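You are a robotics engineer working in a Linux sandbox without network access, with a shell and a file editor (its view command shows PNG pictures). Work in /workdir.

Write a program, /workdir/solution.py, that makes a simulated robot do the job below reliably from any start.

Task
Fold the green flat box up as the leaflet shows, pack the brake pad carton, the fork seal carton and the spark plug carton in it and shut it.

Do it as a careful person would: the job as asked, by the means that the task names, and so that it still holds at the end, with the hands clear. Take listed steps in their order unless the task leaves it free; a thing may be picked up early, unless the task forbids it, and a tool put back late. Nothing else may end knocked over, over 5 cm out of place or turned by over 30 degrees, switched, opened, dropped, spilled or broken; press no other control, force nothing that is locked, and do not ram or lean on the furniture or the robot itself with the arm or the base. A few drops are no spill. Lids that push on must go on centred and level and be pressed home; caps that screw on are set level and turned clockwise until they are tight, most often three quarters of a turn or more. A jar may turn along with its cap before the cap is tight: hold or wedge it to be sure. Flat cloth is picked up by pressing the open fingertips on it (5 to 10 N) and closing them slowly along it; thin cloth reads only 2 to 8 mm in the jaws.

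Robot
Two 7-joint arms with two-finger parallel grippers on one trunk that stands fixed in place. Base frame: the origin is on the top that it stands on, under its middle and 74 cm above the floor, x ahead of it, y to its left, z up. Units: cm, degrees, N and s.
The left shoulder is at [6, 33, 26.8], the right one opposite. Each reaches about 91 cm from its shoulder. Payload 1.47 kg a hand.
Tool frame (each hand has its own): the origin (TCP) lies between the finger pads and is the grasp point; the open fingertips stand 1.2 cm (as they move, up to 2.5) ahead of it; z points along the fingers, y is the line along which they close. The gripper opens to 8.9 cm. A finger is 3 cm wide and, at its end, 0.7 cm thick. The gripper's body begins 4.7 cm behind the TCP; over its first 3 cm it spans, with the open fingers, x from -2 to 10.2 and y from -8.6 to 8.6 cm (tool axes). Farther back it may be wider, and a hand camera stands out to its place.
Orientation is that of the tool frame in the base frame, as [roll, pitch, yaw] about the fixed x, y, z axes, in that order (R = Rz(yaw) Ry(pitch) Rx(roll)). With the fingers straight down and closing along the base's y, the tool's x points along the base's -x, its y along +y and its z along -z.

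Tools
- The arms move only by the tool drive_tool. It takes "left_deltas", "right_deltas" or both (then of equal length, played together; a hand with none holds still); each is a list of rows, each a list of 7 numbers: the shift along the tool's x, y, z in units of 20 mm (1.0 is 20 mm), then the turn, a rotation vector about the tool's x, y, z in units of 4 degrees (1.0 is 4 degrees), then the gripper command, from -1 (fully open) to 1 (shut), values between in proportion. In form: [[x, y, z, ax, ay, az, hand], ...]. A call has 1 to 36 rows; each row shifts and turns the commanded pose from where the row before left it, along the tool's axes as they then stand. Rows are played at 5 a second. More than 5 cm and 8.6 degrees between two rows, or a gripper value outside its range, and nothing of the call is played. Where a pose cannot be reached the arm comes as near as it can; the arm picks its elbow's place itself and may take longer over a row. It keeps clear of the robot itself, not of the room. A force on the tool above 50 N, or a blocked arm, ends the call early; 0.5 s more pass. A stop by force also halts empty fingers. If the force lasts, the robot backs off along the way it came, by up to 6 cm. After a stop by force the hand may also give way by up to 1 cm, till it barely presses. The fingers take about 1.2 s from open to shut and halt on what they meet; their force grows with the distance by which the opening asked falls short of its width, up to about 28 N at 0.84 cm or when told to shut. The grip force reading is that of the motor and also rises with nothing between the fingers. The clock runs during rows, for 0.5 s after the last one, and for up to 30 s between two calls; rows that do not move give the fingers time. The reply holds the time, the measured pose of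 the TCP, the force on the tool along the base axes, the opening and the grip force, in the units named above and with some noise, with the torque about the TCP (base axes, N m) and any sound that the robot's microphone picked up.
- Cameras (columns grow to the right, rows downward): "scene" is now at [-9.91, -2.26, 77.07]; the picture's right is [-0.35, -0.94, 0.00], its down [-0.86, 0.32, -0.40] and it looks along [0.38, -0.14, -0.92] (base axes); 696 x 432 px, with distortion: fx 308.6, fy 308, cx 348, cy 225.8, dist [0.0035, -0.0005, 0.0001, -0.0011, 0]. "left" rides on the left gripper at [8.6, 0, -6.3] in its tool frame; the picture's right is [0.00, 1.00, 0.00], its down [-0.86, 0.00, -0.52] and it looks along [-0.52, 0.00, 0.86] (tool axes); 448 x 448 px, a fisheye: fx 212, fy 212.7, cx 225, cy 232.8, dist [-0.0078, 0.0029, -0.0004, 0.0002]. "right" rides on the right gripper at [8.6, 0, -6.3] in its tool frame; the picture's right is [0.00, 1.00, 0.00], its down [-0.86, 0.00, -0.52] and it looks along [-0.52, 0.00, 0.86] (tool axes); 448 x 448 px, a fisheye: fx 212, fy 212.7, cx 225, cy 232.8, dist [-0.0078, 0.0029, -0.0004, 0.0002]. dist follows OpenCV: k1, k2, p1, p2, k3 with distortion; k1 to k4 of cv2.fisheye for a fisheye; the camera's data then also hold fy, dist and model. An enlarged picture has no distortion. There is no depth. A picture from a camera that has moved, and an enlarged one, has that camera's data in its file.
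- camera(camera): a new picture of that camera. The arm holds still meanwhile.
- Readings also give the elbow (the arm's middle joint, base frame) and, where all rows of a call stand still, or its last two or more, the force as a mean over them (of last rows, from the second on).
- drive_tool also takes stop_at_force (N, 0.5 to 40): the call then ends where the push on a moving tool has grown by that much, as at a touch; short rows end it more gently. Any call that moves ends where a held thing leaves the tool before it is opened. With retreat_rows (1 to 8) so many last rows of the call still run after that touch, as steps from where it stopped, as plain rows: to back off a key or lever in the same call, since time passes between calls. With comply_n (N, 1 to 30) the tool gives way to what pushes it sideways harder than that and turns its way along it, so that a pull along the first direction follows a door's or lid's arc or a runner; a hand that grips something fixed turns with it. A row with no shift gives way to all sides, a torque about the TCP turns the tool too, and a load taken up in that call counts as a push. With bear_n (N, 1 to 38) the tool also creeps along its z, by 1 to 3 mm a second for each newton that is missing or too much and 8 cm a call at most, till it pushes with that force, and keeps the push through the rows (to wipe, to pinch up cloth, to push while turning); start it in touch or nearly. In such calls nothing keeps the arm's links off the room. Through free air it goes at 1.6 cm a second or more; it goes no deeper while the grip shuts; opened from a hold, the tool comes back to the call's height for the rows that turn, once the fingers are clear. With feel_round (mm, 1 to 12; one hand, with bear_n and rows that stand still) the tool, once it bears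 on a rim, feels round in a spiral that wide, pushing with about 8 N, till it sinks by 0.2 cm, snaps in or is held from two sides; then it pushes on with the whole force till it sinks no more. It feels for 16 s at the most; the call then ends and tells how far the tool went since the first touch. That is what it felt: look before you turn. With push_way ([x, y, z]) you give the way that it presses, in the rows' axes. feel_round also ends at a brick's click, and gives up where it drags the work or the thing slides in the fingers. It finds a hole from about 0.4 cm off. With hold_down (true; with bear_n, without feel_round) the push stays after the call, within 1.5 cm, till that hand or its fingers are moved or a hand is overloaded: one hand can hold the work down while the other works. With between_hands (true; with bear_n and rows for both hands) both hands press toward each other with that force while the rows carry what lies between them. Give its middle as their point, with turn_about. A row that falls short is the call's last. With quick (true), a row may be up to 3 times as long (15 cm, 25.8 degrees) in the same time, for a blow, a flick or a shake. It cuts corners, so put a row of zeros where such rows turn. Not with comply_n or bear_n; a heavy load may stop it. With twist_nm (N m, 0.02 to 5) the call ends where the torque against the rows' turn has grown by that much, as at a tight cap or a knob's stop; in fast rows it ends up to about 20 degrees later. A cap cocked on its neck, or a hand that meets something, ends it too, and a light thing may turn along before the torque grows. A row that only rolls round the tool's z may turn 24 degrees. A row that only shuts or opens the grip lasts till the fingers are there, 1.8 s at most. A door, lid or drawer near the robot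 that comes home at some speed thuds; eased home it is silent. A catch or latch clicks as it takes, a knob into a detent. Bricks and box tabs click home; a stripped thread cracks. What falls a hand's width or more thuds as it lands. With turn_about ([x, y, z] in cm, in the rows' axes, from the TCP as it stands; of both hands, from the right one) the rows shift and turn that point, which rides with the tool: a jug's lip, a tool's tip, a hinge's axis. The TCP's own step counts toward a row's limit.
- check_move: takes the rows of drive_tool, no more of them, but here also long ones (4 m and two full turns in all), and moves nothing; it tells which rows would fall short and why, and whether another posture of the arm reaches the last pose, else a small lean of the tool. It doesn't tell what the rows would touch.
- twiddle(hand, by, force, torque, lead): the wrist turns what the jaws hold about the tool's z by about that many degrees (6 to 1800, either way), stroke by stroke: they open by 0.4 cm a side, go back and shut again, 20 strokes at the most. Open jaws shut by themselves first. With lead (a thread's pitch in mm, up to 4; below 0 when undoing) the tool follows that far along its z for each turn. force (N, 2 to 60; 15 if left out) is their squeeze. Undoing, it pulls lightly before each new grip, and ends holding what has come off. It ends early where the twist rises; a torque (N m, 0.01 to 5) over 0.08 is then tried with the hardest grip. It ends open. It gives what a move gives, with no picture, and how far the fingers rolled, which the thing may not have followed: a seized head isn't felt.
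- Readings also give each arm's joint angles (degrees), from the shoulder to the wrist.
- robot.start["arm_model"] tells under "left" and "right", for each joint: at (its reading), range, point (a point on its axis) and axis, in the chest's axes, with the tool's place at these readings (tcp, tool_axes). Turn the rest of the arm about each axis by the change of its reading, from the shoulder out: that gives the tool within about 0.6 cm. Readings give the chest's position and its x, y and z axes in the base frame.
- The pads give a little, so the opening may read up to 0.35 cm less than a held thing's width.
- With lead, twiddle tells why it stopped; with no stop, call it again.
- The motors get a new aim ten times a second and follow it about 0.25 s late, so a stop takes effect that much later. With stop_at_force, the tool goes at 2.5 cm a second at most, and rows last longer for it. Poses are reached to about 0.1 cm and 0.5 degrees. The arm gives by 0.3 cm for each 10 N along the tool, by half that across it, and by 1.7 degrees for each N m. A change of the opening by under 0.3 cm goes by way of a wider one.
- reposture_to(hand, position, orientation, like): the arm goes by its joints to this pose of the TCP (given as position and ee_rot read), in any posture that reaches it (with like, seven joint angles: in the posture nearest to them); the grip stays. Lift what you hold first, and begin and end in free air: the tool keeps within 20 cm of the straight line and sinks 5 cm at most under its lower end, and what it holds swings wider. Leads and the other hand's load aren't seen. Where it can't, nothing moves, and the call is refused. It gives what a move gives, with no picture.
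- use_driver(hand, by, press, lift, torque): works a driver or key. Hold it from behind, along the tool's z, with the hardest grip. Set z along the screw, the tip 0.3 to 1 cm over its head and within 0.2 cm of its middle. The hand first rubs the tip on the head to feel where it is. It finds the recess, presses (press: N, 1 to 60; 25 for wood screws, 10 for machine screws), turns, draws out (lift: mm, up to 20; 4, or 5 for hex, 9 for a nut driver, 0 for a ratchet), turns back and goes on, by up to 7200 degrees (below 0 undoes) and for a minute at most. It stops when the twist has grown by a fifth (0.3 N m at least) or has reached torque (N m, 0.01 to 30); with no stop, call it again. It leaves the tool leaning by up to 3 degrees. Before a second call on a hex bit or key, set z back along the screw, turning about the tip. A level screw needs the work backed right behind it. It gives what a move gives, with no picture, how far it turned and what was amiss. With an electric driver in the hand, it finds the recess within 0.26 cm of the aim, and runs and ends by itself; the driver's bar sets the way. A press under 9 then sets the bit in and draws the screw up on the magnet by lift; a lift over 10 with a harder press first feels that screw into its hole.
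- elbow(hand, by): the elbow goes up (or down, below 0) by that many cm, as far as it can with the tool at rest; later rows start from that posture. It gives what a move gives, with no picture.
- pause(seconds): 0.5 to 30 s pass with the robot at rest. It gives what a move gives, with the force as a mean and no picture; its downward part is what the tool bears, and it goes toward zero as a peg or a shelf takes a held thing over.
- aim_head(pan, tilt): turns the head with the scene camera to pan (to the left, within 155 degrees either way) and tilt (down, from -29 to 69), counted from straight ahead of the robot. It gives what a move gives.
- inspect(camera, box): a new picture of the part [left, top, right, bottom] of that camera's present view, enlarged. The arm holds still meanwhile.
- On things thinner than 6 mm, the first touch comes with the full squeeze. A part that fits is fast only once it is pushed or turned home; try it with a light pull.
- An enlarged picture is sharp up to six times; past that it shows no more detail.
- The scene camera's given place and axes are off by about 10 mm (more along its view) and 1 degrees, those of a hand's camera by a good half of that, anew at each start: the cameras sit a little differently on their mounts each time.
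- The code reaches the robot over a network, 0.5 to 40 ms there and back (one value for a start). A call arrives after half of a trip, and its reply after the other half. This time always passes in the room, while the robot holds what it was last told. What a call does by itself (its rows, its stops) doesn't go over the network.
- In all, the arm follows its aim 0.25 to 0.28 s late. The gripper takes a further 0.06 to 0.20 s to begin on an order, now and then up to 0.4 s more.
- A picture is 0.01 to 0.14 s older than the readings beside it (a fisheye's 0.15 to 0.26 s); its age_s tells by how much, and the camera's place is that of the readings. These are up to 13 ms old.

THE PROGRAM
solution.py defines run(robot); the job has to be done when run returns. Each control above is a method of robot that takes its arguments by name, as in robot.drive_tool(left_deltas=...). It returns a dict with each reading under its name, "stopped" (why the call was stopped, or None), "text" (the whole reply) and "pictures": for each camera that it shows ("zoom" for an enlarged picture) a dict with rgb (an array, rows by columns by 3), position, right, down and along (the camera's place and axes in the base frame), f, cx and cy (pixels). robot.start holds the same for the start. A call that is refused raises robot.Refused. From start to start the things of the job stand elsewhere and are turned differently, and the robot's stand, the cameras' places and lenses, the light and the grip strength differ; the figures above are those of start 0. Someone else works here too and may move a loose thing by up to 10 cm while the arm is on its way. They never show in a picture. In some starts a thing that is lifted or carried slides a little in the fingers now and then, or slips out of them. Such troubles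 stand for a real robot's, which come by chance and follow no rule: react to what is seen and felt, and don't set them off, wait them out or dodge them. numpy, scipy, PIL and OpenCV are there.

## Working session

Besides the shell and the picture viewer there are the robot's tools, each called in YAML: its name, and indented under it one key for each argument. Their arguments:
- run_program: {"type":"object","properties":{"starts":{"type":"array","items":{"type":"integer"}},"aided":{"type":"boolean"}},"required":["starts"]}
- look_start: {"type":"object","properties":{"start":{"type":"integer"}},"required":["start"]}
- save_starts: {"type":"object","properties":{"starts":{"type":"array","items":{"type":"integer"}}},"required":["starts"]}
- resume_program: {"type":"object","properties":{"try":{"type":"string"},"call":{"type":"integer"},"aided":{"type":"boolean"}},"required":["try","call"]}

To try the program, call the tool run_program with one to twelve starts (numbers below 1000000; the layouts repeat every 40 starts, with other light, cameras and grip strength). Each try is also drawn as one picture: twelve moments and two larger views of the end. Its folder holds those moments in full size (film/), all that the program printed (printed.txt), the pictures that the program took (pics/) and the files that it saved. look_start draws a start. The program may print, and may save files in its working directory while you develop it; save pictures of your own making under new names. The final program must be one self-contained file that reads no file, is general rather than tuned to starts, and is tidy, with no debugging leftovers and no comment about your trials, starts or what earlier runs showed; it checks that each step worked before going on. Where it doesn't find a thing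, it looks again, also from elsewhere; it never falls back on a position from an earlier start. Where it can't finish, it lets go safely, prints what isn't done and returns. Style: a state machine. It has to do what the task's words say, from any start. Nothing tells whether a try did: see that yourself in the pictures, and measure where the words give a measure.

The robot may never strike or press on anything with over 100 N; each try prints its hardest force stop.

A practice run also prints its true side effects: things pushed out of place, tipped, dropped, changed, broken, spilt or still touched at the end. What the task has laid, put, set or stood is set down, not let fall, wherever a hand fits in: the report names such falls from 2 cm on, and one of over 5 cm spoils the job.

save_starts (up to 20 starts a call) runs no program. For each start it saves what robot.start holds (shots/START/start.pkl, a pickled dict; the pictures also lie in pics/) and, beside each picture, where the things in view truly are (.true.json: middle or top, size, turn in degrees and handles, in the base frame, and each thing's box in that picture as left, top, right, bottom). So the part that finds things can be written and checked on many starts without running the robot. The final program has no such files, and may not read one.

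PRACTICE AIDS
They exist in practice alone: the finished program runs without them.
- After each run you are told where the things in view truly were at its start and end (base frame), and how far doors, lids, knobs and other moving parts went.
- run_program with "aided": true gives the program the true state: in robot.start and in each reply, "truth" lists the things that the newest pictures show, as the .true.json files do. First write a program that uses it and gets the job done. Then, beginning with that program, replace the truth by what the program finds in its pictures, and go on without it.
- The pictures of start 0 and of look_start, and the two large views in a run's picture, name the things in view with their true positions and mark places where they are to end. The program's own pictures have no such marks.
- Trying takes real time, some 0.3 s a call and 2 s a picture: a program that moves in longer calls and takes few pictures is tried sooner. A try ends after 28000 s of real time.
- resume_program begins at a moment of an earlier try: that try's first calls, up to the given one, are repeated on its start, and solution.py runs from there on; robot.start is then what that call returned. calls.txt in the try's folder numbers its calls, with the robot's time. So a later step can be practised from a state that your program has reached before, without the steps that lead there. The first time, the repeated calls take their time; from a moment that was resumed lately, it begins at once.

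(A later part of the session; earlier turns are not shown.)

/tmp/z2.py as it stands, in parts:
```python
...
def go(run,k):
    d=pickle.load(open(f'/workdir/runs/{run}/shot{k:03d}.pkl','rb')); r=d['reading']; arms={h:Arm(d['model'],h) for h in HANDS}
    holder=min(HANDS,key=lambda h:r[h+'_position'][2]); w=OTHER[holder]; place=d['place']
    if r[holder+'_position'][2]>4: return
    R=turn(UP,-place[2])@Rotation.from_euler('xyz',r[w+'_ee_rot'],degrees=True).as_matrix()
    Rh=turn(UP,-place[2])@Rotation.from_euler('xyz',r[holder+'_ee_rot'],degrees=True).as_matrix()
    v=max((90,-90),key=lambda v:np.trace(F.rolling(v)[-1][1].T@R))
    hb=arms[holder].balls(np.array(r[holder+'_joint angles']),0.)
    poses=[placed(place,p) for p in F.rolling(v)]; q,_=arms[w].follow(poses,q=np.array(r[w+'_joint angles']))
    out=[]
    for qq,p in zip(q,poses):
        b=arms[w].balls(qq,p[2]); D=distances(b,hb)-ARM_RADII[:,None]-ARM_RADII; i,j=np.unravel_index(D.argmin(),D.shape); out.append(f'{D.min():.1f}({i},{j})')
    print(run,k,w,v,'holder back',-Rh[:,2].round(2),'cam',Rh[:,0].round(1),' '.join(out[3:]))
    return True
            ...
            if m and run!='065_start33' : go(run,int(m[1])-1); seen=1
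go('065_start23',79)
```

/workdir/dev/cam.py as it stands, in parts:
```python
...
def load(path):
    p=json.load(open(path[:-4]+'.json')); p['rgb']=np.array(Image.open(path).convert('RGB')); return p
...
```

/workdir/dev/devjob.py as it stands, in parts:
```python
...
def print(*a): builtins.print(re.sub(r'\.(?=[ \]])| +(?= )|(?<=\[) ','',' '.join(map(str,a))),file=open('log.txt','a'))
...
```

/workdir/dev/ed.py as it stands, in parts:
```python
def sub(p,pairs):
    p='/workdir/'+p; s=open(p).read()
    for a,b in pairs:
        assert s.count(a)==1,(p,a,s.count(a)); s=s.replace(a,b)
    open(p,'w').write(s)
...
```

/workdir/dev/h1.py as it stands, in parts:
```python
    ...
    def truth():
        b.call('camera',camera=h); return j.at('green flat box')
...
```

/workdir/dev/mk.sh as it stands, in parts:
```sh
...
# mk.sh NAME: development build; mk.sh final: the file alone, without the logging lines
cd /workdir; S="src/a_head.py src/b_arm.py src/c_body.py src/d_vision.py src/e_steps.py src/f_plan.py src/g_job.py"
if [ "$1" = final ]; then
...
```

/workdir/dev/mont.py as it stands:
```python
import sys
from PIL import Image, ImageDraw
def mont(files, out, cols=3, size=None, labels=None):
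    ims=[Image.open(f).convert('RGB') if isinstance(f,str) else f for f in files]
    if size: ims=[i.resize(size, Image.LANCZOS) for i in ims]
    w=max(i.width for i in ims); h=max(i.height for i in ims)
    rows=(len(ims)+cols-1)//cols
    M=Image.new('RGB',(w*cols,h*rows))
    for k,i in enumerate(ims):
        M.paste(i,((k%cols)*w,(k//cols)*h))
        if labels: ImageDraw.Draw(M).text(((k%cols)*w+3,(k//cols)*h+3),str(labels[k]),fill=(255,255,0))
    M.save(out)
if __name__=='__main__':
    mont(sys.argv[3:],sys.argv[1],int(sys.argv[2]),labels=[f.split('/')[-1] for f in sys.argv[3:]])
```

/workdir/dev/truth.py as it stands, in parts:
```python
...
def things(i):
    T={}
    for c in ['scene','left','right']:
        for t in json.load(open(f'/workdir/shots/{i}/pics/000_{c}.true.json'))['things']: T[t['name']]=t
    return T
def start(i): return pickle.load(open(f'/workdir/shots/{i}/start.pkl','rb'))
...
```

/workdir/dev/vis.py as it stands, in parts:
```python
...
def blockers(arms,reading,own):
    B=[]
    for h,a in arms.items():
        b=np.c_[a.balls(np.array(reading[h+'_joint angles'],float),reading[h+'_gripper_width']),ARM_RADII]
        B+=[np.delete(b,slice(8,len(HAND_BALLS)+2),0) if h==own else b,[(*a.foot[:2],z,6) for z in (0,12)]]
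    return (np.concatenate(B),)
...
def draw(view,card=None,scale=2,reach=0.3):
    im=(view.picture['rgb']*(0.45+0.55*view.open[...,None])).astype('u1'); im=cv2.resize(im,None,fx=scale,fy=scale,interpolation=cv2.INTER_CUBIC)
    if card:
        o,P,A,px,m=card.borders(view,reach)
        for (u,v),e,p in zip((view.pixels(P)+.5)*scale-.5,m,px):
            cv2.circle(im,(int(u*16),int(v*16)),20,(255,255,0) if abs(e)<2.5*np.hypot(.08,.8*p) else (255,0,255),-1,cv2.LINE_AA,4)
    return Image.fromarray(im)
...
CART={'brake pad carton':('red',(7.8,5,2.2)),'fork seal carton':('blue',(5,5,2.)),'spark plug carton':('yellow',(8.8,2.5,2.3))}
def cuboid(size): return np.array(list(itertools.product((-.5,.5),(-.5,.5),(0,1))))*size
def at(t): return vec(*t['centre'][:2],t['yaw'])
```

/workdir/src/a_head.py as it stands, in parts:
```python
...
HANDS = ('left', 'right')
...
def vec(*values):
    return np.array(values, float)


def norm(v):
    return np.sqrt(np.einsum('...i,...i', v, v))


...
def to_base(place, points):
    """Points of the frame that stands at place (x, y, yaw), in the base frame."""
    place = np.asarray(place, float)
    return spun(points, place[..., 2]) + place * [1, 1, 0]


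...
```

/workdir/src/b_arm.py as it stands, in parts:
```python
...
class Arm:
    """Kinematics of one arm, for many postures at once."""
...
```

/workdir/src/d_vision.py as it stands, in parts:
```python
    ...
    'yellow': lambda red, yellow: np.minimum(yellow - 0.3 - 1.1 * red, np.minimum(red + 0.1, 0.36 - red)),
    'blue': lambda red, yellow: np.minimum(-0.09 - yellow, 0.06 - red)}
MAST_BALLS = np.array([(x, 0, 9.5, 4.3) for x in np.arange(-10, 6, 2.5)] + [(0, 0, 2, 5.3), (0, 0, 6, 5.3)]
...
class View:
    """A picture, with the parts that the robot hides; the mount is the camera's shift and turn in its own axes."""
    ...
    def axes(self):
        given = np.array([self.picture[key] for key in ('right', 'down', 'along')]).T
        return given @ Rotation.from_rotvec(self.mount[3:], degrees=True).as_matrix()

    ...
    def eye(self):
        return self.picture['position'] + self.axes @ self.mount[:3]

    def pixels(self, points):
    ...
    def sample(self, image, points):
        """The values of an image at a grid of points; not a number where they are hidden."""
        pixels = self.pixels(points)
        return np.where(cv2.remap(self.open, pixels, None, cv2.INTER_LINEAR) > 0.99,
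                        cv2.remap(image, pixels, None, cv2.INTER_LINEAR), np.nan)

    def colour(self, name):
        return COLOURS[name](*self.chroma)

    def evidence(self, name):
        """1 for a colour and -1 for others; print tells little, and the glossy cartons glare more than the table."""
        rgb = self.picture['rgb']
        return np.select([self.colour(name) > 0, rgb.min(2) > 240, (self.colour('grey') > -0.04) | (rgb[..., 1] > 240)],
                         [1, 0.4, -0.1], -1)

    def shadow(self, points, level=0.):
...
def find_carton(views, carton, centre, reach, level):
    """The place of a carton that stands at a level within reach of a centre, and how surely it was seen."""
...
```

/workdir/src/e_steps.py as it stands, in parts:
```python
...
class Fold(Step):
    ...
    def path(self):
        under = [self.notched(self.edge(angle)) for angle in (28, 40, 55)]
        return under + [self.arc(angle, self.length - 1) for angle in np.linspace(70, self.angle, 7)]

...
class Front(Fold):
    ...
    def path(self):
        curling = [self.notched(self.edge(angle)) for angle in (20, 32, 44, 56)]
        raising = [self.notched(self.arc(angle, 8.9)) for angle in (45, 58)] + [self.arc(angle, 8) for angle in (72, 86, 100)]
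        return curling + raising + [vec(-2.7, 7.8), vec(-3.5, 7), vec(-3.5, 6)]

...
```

```bash
cd /workdir; export OMP_NUM_THREADS=1; sed -i "s/print(run,k,w,v,'holder back'/print(run,k,w,v,from_base(place,np.array(r[holder+'_position'])+turn(UP,place[2])@Rh[:,2]*2.45),'holder back'/" /tmp/z2.py; sed -i "s/^go('065_start23',79)/go('065_start23',79); go('065_start23',65); go('065_start23',63); go('065_start23',61)/" /tmp/z2.py; python /tmp/z2.py | cut -c1-100 | tail -16; sed -n 78,100p runs/065_start23/log.txt | cut -c1-150
```

```text
064_start8 71 right 90 [0.1 2.7 0.4] holder back [-0.4  0.3  0.9] cam [-0.5 -0.8 -0. ] 3.3(7,7) 2.0(
064_start8 98 right 90 [0.1 2.9 0.4] holder back [-0.4  0.3  0.9] cam [-0.6 -0.8 -0. ] 3.4(7,7) 2.1(
064_start9 77 right 90 [-0.   2.7  0.3] holder back [-0.   0.4  0.9] cam [1. 0. 0.] 2.9(7,6) 1.5(7,6
064_start9 107 right 90 [-0.   3.   0.2] holder back [-0.   0.4  0.9] cam [-1. -0. -0.] 3.2(7,7) 1.8
065_start12 82 left -90 [-0.   2.8  0.3] holder back [0.  0.4 0.9] cam [ 1. -0. -0.] 2.9(6,6) 1.5(6,
065_start16 85 right 90 [0.1 2.6 0.3] holder back [-0.   0.4  0.9] cam [-1. -0. -0.] 2.7(7,7) 1.3(7,
065_start2 77 right 90 [0.6 2.6 0.3] holder back [-0.4  0.3  0.9] cam [0.5 0.8 0. ] 3.1(7,6) 1.7(7,6
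065_start23 67 right 90 [1.4 1.  0.4] holder back [-0.4  0.3  0.9] cam [-0.6 -0.8 -0. ] 1.6(7,7) 0.2
065_start24 86 right 90 [-0.1  2.6  0.3] holder back [0.  0.4 0.9] cam [-1.  0.  0.] 2.8(7,7) 1.5(7,
065_start25 65 right 90 [0.8 2.6 0.3] holder back [-0.3  0.4  0.9] cam [-0.7 -0.7  0. ] 3.5(7,7) 2.1
065_start3 78 right 90 [1.5 0.7 0.3] holder back [-0.3  0.3  0.9] cam [-0.7 -0.7 -0. ] 1.6(7,7) 0.2(
065_start49 83 right 90 [-0.   2.8  0.3] holder back [-0.   0.4  0.9] cam [1. 0. 0.] 2.9(7,6) 1.5(7,
065_start49 97 right 90 [0.1 2.9 0.3] holder back [-0.   0.4  0.9] cam [1. 0. 0.] 3.0(7,6) 1.6(7,6) 
065_start23 79 right 90 [0.5 1.4 0.3] holder back [-0.4  0.3  0.9] cam [-0.6 -0.8 -0. ] 2.0(7,7) 0.7
065_start23 65 right 90 [0.6 1.5 0.4] holder back [-0.4  0.3  0.9] cam [-0.6 -0.8 -0. ] 2.0(7,7) 0.6
065_start23 61 left -90 [ 2.2 -2.   0.3] holder back [ 0.3 -0.3  0.9] cam [0.7 0.7 0. ] -1.9(13,15) 
 fit#56 n2 q0.96 err[0.1 -0 ] 0.3
 gauge True RFE 85/84
 fit#56 n2 q0.96 err[0.1 -0 ] 0.2
t443 r915 #271 == fold left back ear [32.3 -39.6 -33.8] 
 fit#58 n2 q0.92 err[-0.1 0.1] 0.4
 fit#60 n2 q0.92 err[-0 0.1] 0.3
 held t477 l tip[-7.2 5.2 1.6] F[0 0 -0] H[-1 0 10] | d[-0 0.1] LBE=165 LS=81
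 left t479 l tip[-7.7 11 9.1] F[1 0 0] H[-1 0 8] | d[-0 0.1] LBE=95
 fit#62 n2 q0.97 err[-0 0.1] 0.2
 gauge True LBE 97/95
 fit#62 n2 q0.97 err[-0 0.1] 0.3
t480 r976 #293 == fold front wall [32.3 -39.7 -33.7] 
 fit#64 n2 q0.85 err[-0.1 -0 ] 0.4
 fit#66 n2 q0.88 err[-0.1 -0.1] -0.5
 edge t511 r tip[ 0 -18.8 0 ] F[-1 -10 3] H[-5 5 17] | d[-0 0] LS=87
 prised t518 r tip[-0 -16.6 4.6] F[2 -7 3] H[-3 7 16] | d[-0 0] FW=5 IW=15 WT=35
 first t521 r tip[-0.1 -19.9 4.7] F[-1 0 -0] H[-3 7 16] | d[-0 0] FW=-0 IW=-1 WT=12
 edge t528 r tip[ 0.1 -19.4 0.1] F[-1 -11 4] H[-3 5 15] | d[-0 0] 
 prised t535 r tip[ 0.1 -16 4.6] F[1 -3 2] H[-1 5 16] | d[0 0.1] FW=5 IW=13 WT=56
 set t540 r tip[ 0.2 -20.1 0.5] F[0 -1 0] H[-2 6 16] | d[0 0.1] FW=-0 IW=0 WT=25
 felt 160 5.1 t549 r tip[0.1 -5.4 6.1] F[-0 0 6] H[-0 4 15] | d[-0 0] FW=86 IW=13 LFE=92 LS=84 RFE=92 WT=66
 shut t553 r tip[0.4 -4.7 4.1] F[-6 -16 30] H[-3 6 15] | d[0 0.1] IW=28 LFE=89 LS=90 RFE=89 RS=90 WT=88
 released t556 r tip[-0.1 -9.9 11.4] F[-1 -1 1] H[-1 4 17] | d[0 -0] FW=46 IW=12 LFE=84 LS=87 RFE=84 RS=86 WT=48
```

```bash
cd /workdir; sed -n 5,72p runs/065_start33/log.txt | grep -v "^ fit" | cut -c1-130; echo; sed -n 18,36p runs/065_start24/log.txt | grep -v "^ fit"| cut -c1-130;  echo; sed -n 18,36p runs/065_start49/log.txt | grep -v "^ fit"| cut -c1-130
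```

```text
 carton yellow r55 q0.80 [36.7 -46.3 157 ] ('err', array([0.2, 0 ]), 1.2, 0)
 carton red r55 q0.90 [49.6 -15.5 70 ] ('err', array([0.1, -0 ]), 1.1, 0)
room 314.0 [-55.5 -27.5] [102.5 52.5] [83.7 -25.5 320 ] real 540s
t10 r541 #13 == clear_way left side [48 -64.7 -74.5] 
 carton blue r13 q0.96 [36.2 -31.3 79 ] ('err', array([-0.5, 0.2]), 1.0, 0)
 carton blue r13 q0.91 [36.2 -31.4 79 ] ('err', array([-0.5, 0.1]), 1.0, 0)
 STOP ght hand): the held thing left the tool; the commanded pose is now the mea
 TEXT heard: thud
clear_way: the right arm was stopped on its way: stopped (right hand): the held thing left the tool; the commanded pose is now the
 carton blue r14 q0.68 [25.6 -19.2 26 ] ('err', array([0.4, 0.3]), 1.0, 0)
 carton yellow r14 q0.84 [37 -45.5 160 ] ('err', array([0.5, 0.8]), 1.2, 0)
 carton red r14 q0.85 [50 -15.5 72 ] ('err', array([0.5, -0 ]), 1.1, 0)
t126 r695 #70 == clear_way left side [47.7 -64.7 -74.7] 
 carton blue r13 q0.98 [24.9 -19.1 25 ] ('err', array([-0.3, 0.4]), 1.0, 0)
 carton blue r13 q0.94 [24.9 -19.2 25 ] ('err', array([-0.3, 0.3]), 1.0, 0)
 carton blue r3 q0.93 [32.9 18.1 2 ] ('err', array([0.3, 0.1]), 8.0, 0)
 STOP row 8 (left hand): the force on the tool changed by as much as was asked; 
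 carton blue r6 q0.99 [33.1 18 0 ] ('err', array([0.4, 0 ]), 1.0, 0)
t162 r749 #94 == clear_way left side [47.7 -64.7 -74.7] 
 carton yellow r13 q0.88 [36.5 -46.4 158 ] ('err', array([-0 , -0.1]), 1.2, 0)
 carton yellow r13 q0.58 [37.2 -46.8 158 ] ('err', array([0.7, -0.5]), 1.2, 0)
 STOP ght hand): the held thing left the tool; the commanded pose is now the mea
 TEXT heard: thud
clear_way: the right arm was stopped on its way: stopped (right hand): the held thing left the tool; the commanded pose is now the
 carton blue r14 q0.64 [32.4 16.6 -2 ] ('err', array([-0.3, -1.4]), 1.0, 0)
 carton yellow r14 q-0.58 [38.8 -14.9 44 ] ('err', array([-3 , 19.2]), 1.2, 0)
 carton yellow r55 q0.50 [39.7 -33 153 ] ('err', array([-2.1, 1.1]), 1.2, 0)
 carton yellow r90 q0.50 [39.6 -33 153 ] ('err', array([-2.2, 1.1]), 1.2, 0)
 carton red r14 q0.79 [48.7 -15.2 70 ] ('err', array([-0.8, 0.3]), 1.1, 0)
 carton yellow r14 q-0.41 [37.2 10.9 157 ] ('err', array([-4.6, 45 ]), 1.2, 0)
 carton yellow r55 q0.40 [42.1 -34 153 ] ('err', array([0.3, 0.1]), 1.2, 0)
 carton yellow r90 q0.40 [42.1 -34.1 153 ] ('err', array([0.3, -0 ]), 1.2, 0)
 carton yellow r14 q-0.67 [33.7 13.6 0 ] ('err', array([-8.1, 47.7]), 1.2, 0)
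 carton yellow r55 q0.77 [41.5 -34.4 153 ] ('err', array([-0.3, -0.3]), 1.2, 0)
t256 r893 #151 == clear_way right side [47.6 -64.7 -74.7] 
 carton yellow r13 q0.90 [41.6 -34.5 153 ] ('err', array([-0.2, -0.4]), 1.2, 0)
 carton yellow r13 q0.52 [42.3 -34.9 153 ] ('err', array([0.5, -0.8]), 1.2, 0)
 STOP row 3 (right hand): the held thing left the tool; the commanded pose is no
clear_way: stopped in row 3 (right hand): the held thing left the tool; the commanded pose is now the measured one
 carton blue r14 q0.94 [32.8 18 -2 ] ('err', array([0., 0]), 1.0, 0)
 carton yellow r14 q0.63 [42.2 -35.4 155 ] ('err', array([-0.1, -0.2]), 1.2, 0)
 carton red r14 q0.71 [49.5 -15.7 72 ] ('err', array([-0 , -0.2]), 1.1, 0)
t291 r942 #177 == clear_way right side [48 -64.7 -74.7] 
 carton yellow r13 q0.90 [41.7 -35.7 157 ] ('err', array([-0.6, -0.5]), 1.2, 0)
 carton yellow r13 q0.56 [42.6 -36 157 ] ('err', array([0.3, -0.8]), 1.2, 0)
 carton yellow r3 q0.66 [17.2 9 135 ] ('err', array([-0.4, -0.4]), 8.2, 0)
 STOP row 8 (right hand): the force on the tool changed by as much as was asked;
 carton yellow r6 q0.88 [17.4 8.5 135 ] ('err', array([-0.5, -0.5]), 1.2, 0)
t325 r999 #200 == clear_way right side [48 -64.7 -74.7] 
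 carton red r13 q0.78 [48.8 -15.2 70 ] ('err', array([-0.7, 0.3]), 1.1, 0)
 carton red r13 q0.80 [49 -15.2 72 ] ('err', array([-0.5, 0.3]), 1.1, 0)
 carton red r3 q0.60 [21.2 17.2 9 ] ('err', array([0.2, -0.8]), 8.1, 0)
 STOP row 8 (right hand): the force on the tool changed by as much as was asked;

 STOP row 8 (right hand): the force on the tool changed by as much as was asked;
 carton yellow r6 q0.60 [35.9 -60.4 2 ] ('err', array([-0 , -0.3]), 1.2, 0)
t114 r577 #59 == clear_way left side [23.8 20 86.8] 
 carton red r13 q0.92 [10.7 -8.7 169 ] ('err', array([-0 , 0.1]), 1.1, 0)
 carton red r13 q0.61 [10.6 -8.9 167 ] ('err', array([-0.1, -0.1]), 1.1, 0)
 carton red r3 q0.81 [14.5 -63.4 88 ] ('err', array([2.7, -0.4]), 8.0, 0)
 STOP row 8 (right hand): the force on the tool changed by as much as was asked;
 carton red r6 q0.93 [ 9.4 -63.2 2 ] ('err', array([-0 , -0.4]), 1.1, 0)
clear_way: the brake pad carton does not lie where it was set down
 carton blue r14 q0.26 [26.1 -53.6 2 ] ('err', array([2.3, 0.5]), 1.0, 0)
 carton blue r55 q0.00 [7.8 44 66 ] ('err', array([-16 , 98.1]), 1.0, 0)
 carton blue r90 q0.21 [110.9 -32 29 ] ('err', array([87.1, 22.1]), 1.0, 0)
 carton yellow r14 q0.28 [38.1 -60.8 164 ] ('err', array([2.2, -0.6]), 1.2, 0)
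 carton yellow r55 q0.00 [8.1 48 22 ] ('err', array([-27.8, 108.1]), 1.2, 0)
 carton yellow r90 q0.00 [-48.8 1 6 ] ('err', array([-84.7, 61.1]), 1.2, 0)
 carton red r14 q0.95 [ 9 -63.1 0 ] ('err', array([-0.4, -0.2]), 1.1, 0)
 carton blue r14 q0.90 [24.6 -53.9 85 ] ('err', array([0.8, 0.2]), 1.0, 0)

 STOP row 8 (left hand): the force on the tool changed by as much as was asked; 
 carton yellow r6 q0.91 [18 -6 45] ('err', array([0.1, 0.2]), 1.2, 0)
t136 r641 #69 == clear_way left side [25.6 42.5 57.7] 
 carton red r13 q0.94 [32.6 13.6 144 ] ('err', array([-0.2, -0 ]), 1.1, 0)
 carton red r13 q0.91 [32.4 13.7 144 ] ('err', array([-0.4, 0.1]), 1.1, 0)
 carton red r3 q0.83 [46.1 -31.5 137 ] ('err', array([1.4, 1.8]), 8.2, 0)
 STOP row 8 (right hand): the force on the tool changed by as much as was asked;
 carton red r6 q0.95 [43.5 -34.5 45 ] ('err', array([0., 0]), 1.1, 0)
clear_way: the brake pad carton does not lie where it was set down
 carton blue r14 q0.96 [5 11.7 47 ] ('err', array([0.2, 0 ]), 1.0, 0)
 carton yellow r14 q0.85 [18 -6.2 45 ] ('err', array([0.1, -0 ]), 1.2, 0)
 carton red r14 q0.87 [43.6 -34.9 45 ] ('err', array([0.1, -0.4]), 1.1, 0)
t186 r718 #106 == slide left side [25.8 42.2 57.5] [37.6 39.5 57.7]
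 STOP row 4 (left hand): the force on the tool passed its limit at 50 N (the rea
```

save_starts:
  starts: [1000,1001,1002,1003,1004,1005,1006,1007,1008,1009,1010,1011,1012,1013,1014,1015,1016,1017,1018,1019]

```text
shots/1000: start.pkl, pics/000_scene.true.json, pics/000_right.true.json, pics/000_left.true.json
shots/1001: start.pkl, pics/000_scene.true.json, pics/000_right.true.json, pics/000_left.true.json
shots/1002: start.pkl, pics/000_scene.true.json, pics/000_right.true.json, pics/000_left.true.json
shots/1003: start.pkl, pics/000_scene.true.json, pics/000_right.true.json, pics/000_left.true.json
shots/1004: start.pkl, pics/000_scene.true.json, pics/000_right.true.json, pics/000_left.true.json
shots/1005: start.pkl, pics/000_scene.true.json, pics/000_right.true.json, pics/000_left.true.json
shots/1006: start.pkl, pics/000_scene.true.json, pics/000_right.true.json, pics/000_left.true.json
shots/1007: start.pkl, pics/000_scene.true.json, pics/000_right.true.json, pics/000_left.true.json
shots/1008: start.pkl, pics/000_scene.true.json, pics/000_right.true.json, pics/000_left.true.json
shots/1009: start.pkl, pics/000_scene.true.json, pics/000_right.true.json, pics/000_left.true.json
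shots/1010: start.pkl, pics/000_scene.true.json, pics/000_right.true.json, pics/000_left.true.json
shots/1011: start.pkl, pics/000_scene.true.json, pics/000_right.true.json, pics/000_left.true.json
shots/1012: start.pkl, pics/000_scene.true.json, pics/000_right.true.json, pics/000_left.true.json
shots/1013: start.pkl, pics/000_scene.true.json, pics/000_right.true.json, pics/000_left.true.json
shots/1014: start.pkl, pics/000_scene.true.json, pics/000_right.true.json, pics/000_left.true.json
shots/1015: start.pkl, pics/000_scene.true.json, pics/000_right.true.json, pics/000_left.true.json
shots/1016: start.pkl, pics/000_scene.true.json, pics/000_right.true.json, pics/000_left.true.json
shots/1017: start.pkl, pics/000_scene.true.json, pics/000_right.true.json, pics/000_left.true.json
shots/1018: start.pkl, pics/000_scene.true.json, pics/000_right.true.json, pics/000_left.true.json
shots/1019: start.pkl, pics/000_scene.true.json, pics/000_right.true.json, pics/000_left.true.json
```

```bash
cd /workdir; ls shots | wc -l; cat dev/truth.py | head -40; ls shots/0 shots/0/pics
```

```text
60
import json,pickle,numpy as np
def things(i):
    T={}
    for c in ['scene','left','right']:
        for t in json.load(open(f'/workdir/shots/{i}/pics/000_{c}.true.json'))['things']: T[t['name']]=t
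    return T
def start(i): return pickle.load(open(f'/workdir/shots/{i}/start.pkl','rb'))
def Rz(a):
    a=np.radians(a); c,s=np.cos(a),np.sin(a); return np.array([[c,-s,0],[s,c,0],[0,0,1]])
shots/0:
pics
start.pkl

shots/0/pics:
000_left.json
000_left.png
000_left.true.json
000_right.json
000_right.png
000_right.true.json
000_scene.json
000_scene.png
000_scene.true.json
```

save_starts:
  starts: [1020,1021,1022,1023,1024,1025,1026,1027,1028,1029,1030,1031,1032,1033,1034,1035,1036,1037,1038,1039]

```text
shots/1020: start.pkl, pics/000_scene.true.json, pics/000_right.true.json, pics/000_left.true.json
shots/1021: start.pkl, pics/000_scene.true.json, pics/000_right.true.json, pics/000_left.true.json
shots/1022: start.pkl, pics/000_scene.true.json, pics/000_right.true.json, pics/000_left.true.json
shots/1023: start.pkl, pics/000_scene.true.json, pics/000_right.true.json, pics/000_left.true.json
shots/1024: start.pkl, pics/000_scene.true.json, pics/000_right.true.json, pics/000_left.true.json
shots/1025: start.pkl, pics/000_scene.true.json, pics/000_right.true.json, pics/000_left.true.json
shots/1026: start.pkl, pics/000_scene.true.json, pics/000_right.true.json, pics/000_left.true.json
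shots/1027: start.pkl, pics/000_scene.true.json, pics/000_right.true.json, pics/000_left.true.json
shots/1028: start.pkl, pics/000_scene.true.json, pics/000_right.true.json, pics/000_left.true.json
shots/1029: start.pkl, pics/000_scene.true.json, pics/000_right.true.json, pics/000_left.true.json
shots/1030: start.pkl, pics/000_scene.true.json, pics/000_right.true.json, pics/000_left.true.json
shots/1031: start.pkl, pics/000_scene.true.json, pics/000_right.true.json, pics/000_left.true.json
shots/1032: start.pkl, pics/000_scene.true.json, pics/000_right.true.json, pics/000_left.true.json
shots/1033: start.pkl, pics/000_scene.true.json, pics/000_right.true.json, pics/000_left.true.json
shots/1034: start.pkl, pics/000_scene.true.json, pics/000_right.true.json, pics/000_left.true.json
shots/1035: start.pkl, pics/000_scene.true.json, pics/000_right.true.json, pics/000_left.true.json
shots/1036: start.pkl, pics/000_scene.true.json, pics/000_right.true.json, pics/000_left.true.json
shots/1037: start.pkl, pics/000_scene.true.json, pics/000_right.true.json, pics/000_left.true.json
shots/1038: start.pkl, pics/000_scene.true.json, pics/000_right.true.json, pics/000_left.true.json
shots/1039: start.pkl, pics/000_scene.true.json, pics/000_right.true.json, pics/000_left.true.json
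```

```bash
cd /workdir; export OMP_NUM_THREADS=1; cat > /tmp/z3.py <<'E'
exec(open('/workdir/dev/vis.py').read())
import truth,os
rows=[]
for i in sorted(map(int,os.listdir('/workdir/shots'))):
    st=truth.start(i); arms={h:Arm(st,h) for h in HANDS}
    import json
    for n,p in st['pictures'].items():
        T={t['name']:t for t in json.load(open(f'/workdir/shots/{i}/pics/000_{n}.true.json'))['things']}
        v=View(p,np.zeros(6),*blockers(arms,st,n)); g=np.float32(p['rgb'][...,1])
        for name,(col,size) in CART.items():
            if name not in T: continue
            t=T[name]; P=to_base(at(t),np.array([[(x,y,size[2]) for x in np.linspace(-.3,.3,8)*size[0]] for y in np.linspace(-.2,.2,4)*size[1]]))
            px=v.pixels(P); b=t['box'] if 'box' in t else t['box_px']
            r,y=(v.sample(c,P) for c in v.chroma)
            if np.isfinite(r).mean()<0.9 or v.eye[2]<0.4*norm(P[0,0]*[1,1,0]-v.eye): continue
            W=to_base(at(t),np.array([[(x,y,0) for x in np.linspace(-3.8,3.8,12)] for y in (-6,6)]))
            e=v.sample(np.float32(v.evidence(col)),P)
            rows.append((i,n,col,np.nanmean(e),np.nanmedian(r),np.nanmedian(y),np.nanmedian(v.sample(g,P)),*(np.nanmedian(v.sample(c,W)) for c in (*v.chroma,g)),px[2,4]))
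pickle.dump(rows,open('/tmp/z3.pkl','wb'))
print(len(rows)); ims=[];L=[]
for r in sorted(rows,key=lambda r:r[3])[:24]:
    print(r[0],r[1],r[2],'e%.2f top %.2f %.2f %.0f wood %.2f %.2f %.0f'%r[3:10]); px=r[10].astype(int)
    ims.append(Image.fromarray(truth.start(r[0])['pictures'][r[1]]['rgb']).crop((px[0]-30,px[1]-30,px[0]+30,px[1]+30)).resize((150,150))); L.append(f'{r[0]} {r[1]} {r[2]}')
mont(ims,'view/a.png',8,labels=L)
w=np.array([r[7:10] for r in rows]); print(np.nanpercentile(w,[1,5,50,95,99],axis=0).T)
E
python /tmp/z3.py 2>&1 | grep -v Warn | tail -32
```

```text
Traceback (most recent call last):
  File "/tmp/z3.py", line 13, in <module>
    px=v.pixels(P); b=t['box'] if 'box' in t else t['box_px']
                                                  ~^^^^^^^^^^
KeyError: 'box_px'
```

View /workdir/view/a.png

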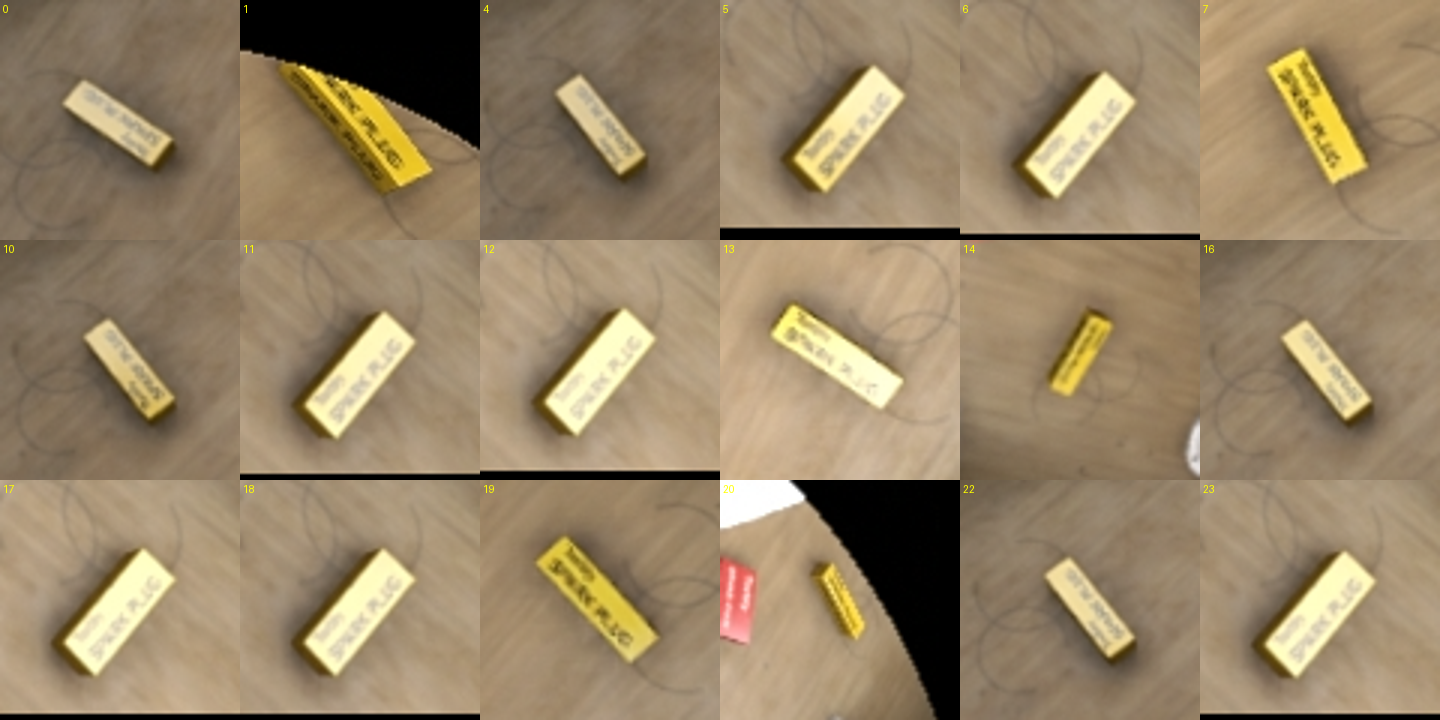

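```bash
cd /workdir; export OMP_NUM_THREADS=1; sed -i "s/; b=t\['box'\] if.*//" /tmp/z3.py; python /tmp/z3.py 2>&1 | grep -v Warn | tail -32
```

```text
538
20 scene yellow e-1.00 top 0.13 0.26 153 wood 0.14 0.26 153
28 scene yellow e-1.00 top 0.14 0.25 114 wood 0.14 0.22 115
1 scene yellow e-0.94 top 0.21 0.35 54 wood -0.02 0.33 55
7 right yellow e-0.93 top 0.15 0.39 205 wood 0.24 0.30 129
1004 scene yellow e-0.93 top 0.11 0.35 189 wood 0.15 0.21 125
1001 scene yellow e-0.85 top 0.12 0.26 192 wood 0.15 0.21 114
1017 scene yellow e-0.85 top 0.10 0.30 217 wood 0.18 0.21 136
1021 right yellow e-0.79 top 0.05 0.31 222 wood 0.20 0.32 155
1029 left yellow e-0.78 top 0.07 0.23 222 wood 0.19 0.23 158
1021 scene blue e-0.76 top 0.18 0.30 143 wood 0.20 0.32 160
11 scene yellow e-0.65 top 0.08 0.22 189 wood 0.14 0.21 111
1011 scene yellow e-0.64 top 0.10 0.36 189 wood 0.15 0.22 121
18 right yellow e-0.64 top 0.09 0.23 210 wood 0.17 0.21 178
1035 scene red e-0.62 top 0.28 0.32 77 wood 0.27 0.33 83
1025 scene yellow e-0.59 top 0.16 0.33 130 wood -0.10 0.30 142
1028 right yellow e-0.55 top 0.08 0.22 206 wood 0.16 0.19 143
37 scene yellow e-0.52 top 0.05 0.25 239 wood 0.18 0.20 177
20 right yellow e-0.51 top 0.05 0.23 241 wood 0.18 0.30 193
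16 right yellow e-0.47 top 0.11 0.35 167 wood 0.16 0.23 103
29 scene yellow e-0.46 top 0.25 0.45 88 wood 0.24 0.36 82
1021 scene red e-0.46 top 0.41 0.32 103 wood 0.22 0.09 190
1030 right yellow e-0.45 top 0.09 0.23 197 wood 0.15 0.31 98
30 scene yellow e-0.43 top 0.08 0.34 223 wood 0.16 0.23 141
37 right yellow e-0.36 top 0.04 0.17 199 wood 0.15 0.23 151
[[ -0.02   0.09   0.17   0.25   0.28]
 [  0.1    0.15   0.28   0.38   0.41]
 [ 53.17  69.69 124.79 181.92 198.26]]
```

View /workdir/view/a.png

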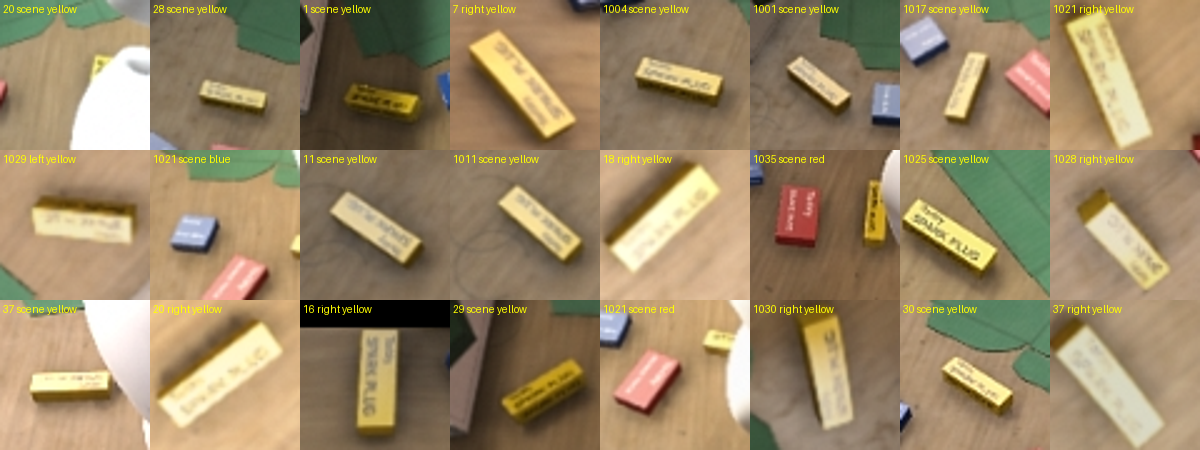

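```bash
cd /workdir; export OMP_NUM_THREADS=1; cp -r src old/src_0630; cat dev/ed.py; cat > /tmp/e1.py <<'E'
import sys; sys.path.insert(0,'/workdir/dev')
from ed import *
sub('src/d_vision.py',[('''        rgb = self.picture['rgb']
        return np.select([self.colour(name) > 0, rgb.min(2) > 240, (self.colour('grey') > -0.04) | (rgb[..., 1] > 240)],
                         [1, 0.4, -0.1], -1)
''','''        rgb, shown = self.picture['rgb'], self.colour(name) > 0
        if name == 'yellow':    # where it glares, it differs from wood mainly by being brighter than what lies round it
            shown |= (self.colour('pale yellow') > 0) & (rgb[..., 1] > 1.15 * cv2.medianBlur(rgb[..., 1], 151))
        return np.select([shown, rgb.min(2) > 240, (self.colour('grey') > -0.04) | (rgb[..., 1] > 240)], [1, 0.4, -0.1], -1)
'''),
('''    'blue': lambda''','''    'pale yellow': lambda red, yellow: np.minimum(yellow - np.maximum(0.14, 0.08 + 1.2 * red), red + 0.03),
    'blue': lambda''')])
E
python /tmp/e1.py; python /tmp/z3.py 2>&1 | grep -v Warn | tail -28 | head -22
cat > /tmp/z4.py <<'E'
exec(open('/workdir/dev/vis.py').read())
import truth,os
from types import SimpleNamespace as NS
ims=[];L=[];S=[]
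for i in sorted(map(int,os.listdir('/workdir/shots')))[int(sys.argv[1])::2]:
    st=truth.start(i); arms={h:Arm(st,h) for h in HANDS}; T=truth.things(i)
    V=[View(p,np.zeros(6),*blockers(arms,st,n)) for n,p in st['pictures'].items()]
    c=NS(size=(8.8,2.5,2.3),colour='yellow',symmetry=180); t=T.get('spark plug carton')
    p,q=find_carton(V,c,vec(25,0),90,0); e=norm(p[:2]-t['centre'][:2]) if t else 99
    if t:
        for v in V:
            px=v.pixels(to_base(at(t),cuboid((15,9,3)))); 
            if ((to_base(at(t),cuboid((15,9,3)))-v.eye)@v.axes[:,2]>1).all(): cv2.fillConvexPoly(v.open,cv2.convexHull(np.int32(px)),0)
    p2,q2=find_carton(V,c,vec(25,0),90,0); S.append(q)
    if e>2.5 or q<0.62 or q2>0.35: print(i,'q%.2f e%.1f | without: q%.2f'%(q,e,q2),p2,flush=True)
print(np.percentile(S,[10,50]))
E
(python /tmp/z4.py 0 > /tmp/o0 & python /tmp/z4.py 1 > /tmp/o1; wait); cat /tmp/o0 /tmp/o1
```

```text
def sub(p,pairs):
    p='/workdir/'+p; s=open(p).read()
    for a,b in pairs:
        assert s.count(a)==1,(p,a,s.count(a)); s=s.replace(a,b)
    open(p,'w').write(s)
def between(p,a,b,new):
    p='/workdir/'+p; s=open(p).read(); i=s.index(a); j=s.index(b,i) if b else len(s); open(p,'w').write(s[:i]+new+s[j:])
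538
20 scene yellow e-1.00 top 0.13 0.26 153 wood 0.14 0.26 153
28 scene yellow e-1.00 top 0.14 0.25 114 wood 0.14 0.22 115
1 scene yellow e-0.94 top 0.21 0.35 54 wood -0.02 0.33 55
1021 scene blue e-0.76 top 0.18 0.30 143 wood 0.20 0.32 160
1035 scene red e-0.62 top 0.28 0.32 77 wood 0.27 0.33 83
1025 scene yellow e-0.59 top 0.16 0.33 130 wood -0.10 0.30 142
29 scene yellow e-0.46 top 0.25 0.45 88 wood 0.24 0.36 82
1021 scene red e-0.46 top 0.41 0.32 103 wood 0.22 0.09 190
1 scene blue e-0.26 top 0.01 0.23 100 wood 0.17 0.36 111
1035 scene blue e-0.25 top 0.19 0.19 81 wood 0.22 0.18 93
1039 right red e-0.24 top 0.17 0.08 182 wood 0.14 0.27 127
1018 right red e-0.23 top 0.19 0.09 183 wood 0.09 0.14 153
20 scene red e-0.20 top 0.22 0.11 142 wood 0.11 0.21 147
1034 right red e-0.12 top 0.12 0.07 224 wood 0.17 0.27 162
1002 right red e-0.10 top 0.03 0.01 229 wood -0.09 0.24 182
1008 right yellow e-0.10 top -0.01 -0.01 232 wood 0.10 0.18 206
1022 right blue e-0.10 top -0.01 -0.00 224 wood 0.07 0.12 128
4 scene blue e-0.09 top 0.07 0.11 63 wood 0.14 0.26 62
28 scene blue e-0.04 top 0.08 0.10 122 wood 0.13 0.20 112
17 scene yellow e-0.02 top 0.26 0.62 56 wood 0.16 0.19 144
34 right red e-0.02 top 0.09 -0.01 231 wood 0.10 0.16 189
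0 q0.66 e50.2 | without: q0.66 [ 23.12 -57.75 135.  ]
2 q0.62 e0.4 | without: q0.11 [ 12.62 -46.88  99.  ]
4 q0.63 e38.5 | without: q0.63 [ 11.   -41.38  -2.  ]
8 q0.75 e39.5 | without: q0.75 [ 48.38 -76.12  49.  ]
12 q0.32 e34.0 | without: q0.32 [81.75 44.25 73.  ]
14 q0.70 e65.1 | without: q0.70 [ 48.5  -76.75  47.  ]
20 q0.66 e42.0 | without: q0.66 [ 42.25 -76.88 162.  ]
24 q0.58 e0.6 | without: q0.00 [ 15.25 -50.12  13.  ]
26 q0.62 e57.8 | without: q0.62 [ 48.5  -78.75  20.  ]
28 q0.55 e55.9 | without: q0.55 [-11.25 -17.12 133.  ]
32 q0.71 e55.9 | without: q0.71 [ 46.88 -78.25  41.  ]
34 q0.65 e39.0 | without: q0.65 [ 56.  -79.5  14. ]
1002 q0.52 e0.7 | without: q0.61 [ -9.12 -25.25 135.  ]
1004 q0.62 e0.4 | without: q0.43 [ 50.5  -82.62  72.  ]
1006 q0.73 e47.1 | without: q0.73 [ 49.25 -71.75  18.  ]
1008 q0.79 e21.1 | without: q0.79 [ 23.75 -60.25 135.  ]
1010 q0.71 e61.0 | without: q0.71 [ 46.62 -77.25  42.  ]
1012 q0.62 e0.7 | without: q0.67 [ 30.88 -18.12  42.  ]
1014 q0.52 e61.2 | without: q0.52 [ 52.88 -72.25  47.  ]
1018 q0.66 e29.4 | without: q0.66 [  8.38 -44.12 133.  ]
1022 q0.69 e45.8 | without: q0.69 [ 47.12 -78.88  45.  ]
1024 q0.64 e49.7 | without: q0.64 [ 43.5  -49.12  83.  ]
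1026 q0.50 e0.5 | without: q0.00 [ -6.75 -70.    15.  ]
1028 q0.18 e1.6 | without: q0.06 [-14.75 -16.12 104.  ]
1030 q0.65 e46.5 | without: q0.65 [ 46.88 -75.5   47.  ]
1032 q0.73 e57.2 | without: q0.73 [ 46.38 -79.62  24.  ]
1034 q0.61 e32.6 | without: q0.61 [ 45.5 -78.5 175. ]
1036 q0.84 e1.3 | without: q0.46 [ 22.88  44.88 173.  ]
1038 q0.63 e18.1 | without: q0.63 [ 13.25 -49.75 138.  ]
[0.52 0.66]
1 q0.68 e41.0 | without: q0.68 [ 13.25 -39.25  43.  ]
3 q0.58 e13.6 | without: q0.58 [ 21.  -37.5  18. ]
9 q0.42 e0.2 | without: q0.00 [  3.25 -76.75  -8.  ]
13 q0.55 e0.3 | without: q0.00 [  3.12 -85.12 125.  ]
17 q0.64 e61.5 | without: q0.64 [ 47.25 -78.12  47.  ]
19 q0.47 e52.9 | without: q0.47 [ 16.12  42.75 108.  ]
23 q0.74 e51.8 | without: q0.74 [ 23.38 -58.38 137.  ]
25 q0.75 e0.4 | without: q0.67 [-20.75 -13.5  133.  ]
27 q0.48 e48.5 | without: q0.48 [44.38 34.5  93.  ]
29 q0.50 e0.1 | without: q0.39 [  6.5  -14.25 155.  ]
35 q0.65 e44.9 | without: q0.65 [ 47.  -78.5  43. ]
37 q0.51 e0.2 | without: q0.20 [ 16.12  28.25 101.  ]
39 q0.54 e43.2 | without: q0.54 [ 43.25 -77.5  149.  ]
1003 q0.59 e19.1 | without: q0.59 [ 15.25 -40.12  25.  ]
1005 q0.63 e34.8 | without: q0.63 [ 11.12 -41.25  37.  ]
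1009 q0.67 e52.4 | without: q0.67 [ 45.25 -47.25 147.  ]
1013 q0.81 e0.5 | without: q0.40 [ 50.75 -78.38  52.  ]
1017 q0.67 e60.1 | without: q0.67 [ 45. -77.  16.]
1019 q0.64 e0.9 | without: q0.45 [49.5  38.25 94.  ]
1021 q0.68 e45.3 | without: q0.68 [ 56.38 -81.38  18.  ]
1025 q0.69 e38.6 | without: q0.69 [  3.    19.75 148.  ]
1027 q0.66 e46.5 | without: q0.66 [ 44.75 -48.62  88.  ]
1033 q0.45 e39.4 | without: q0.45 [ 56.88 -80.    31.  ]
1037 q0.43 e54.4 | without: q0.43 [ 48.75 -85.75 166.  ]
1039 q0.61 e21.4 | without: q0.61 [ 10.88 -45.   119.  ]
[0.48 0.67]
```

```bash
cd /workdir; export OMP_NUM_THREADS=1; cat > /tmp/z5.py <<'E'
exec(open('/workdir/dev/vis.py').read())
import truth
ims=[];L=[]
for i in map(int,sys.argv[1:]):
    st=truth.start(i); arms={h:Arm(st,h) for h in HANDS}
    V=[View(p,np.zeros(6),*blockers(arms,st,n)) for n,p in st['pictures'].items()]
    v=max(V,key=lambda v:((v.evidence('yellow')==1)*v.open).sum()); im=np.array(draw(v,None,1)); im[(v.evidence('yellow')==1)&(v.open>0)]=(255,0,255); ims.append(Image.fromarray(im).resize((400,400))); L.append(str(i))
mont(ims,'view/a.png',4,labels=L)
E
python /tmp/z5.py 0 8 4 1024 28 1025 27 1012
```

```text
(no output)
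```

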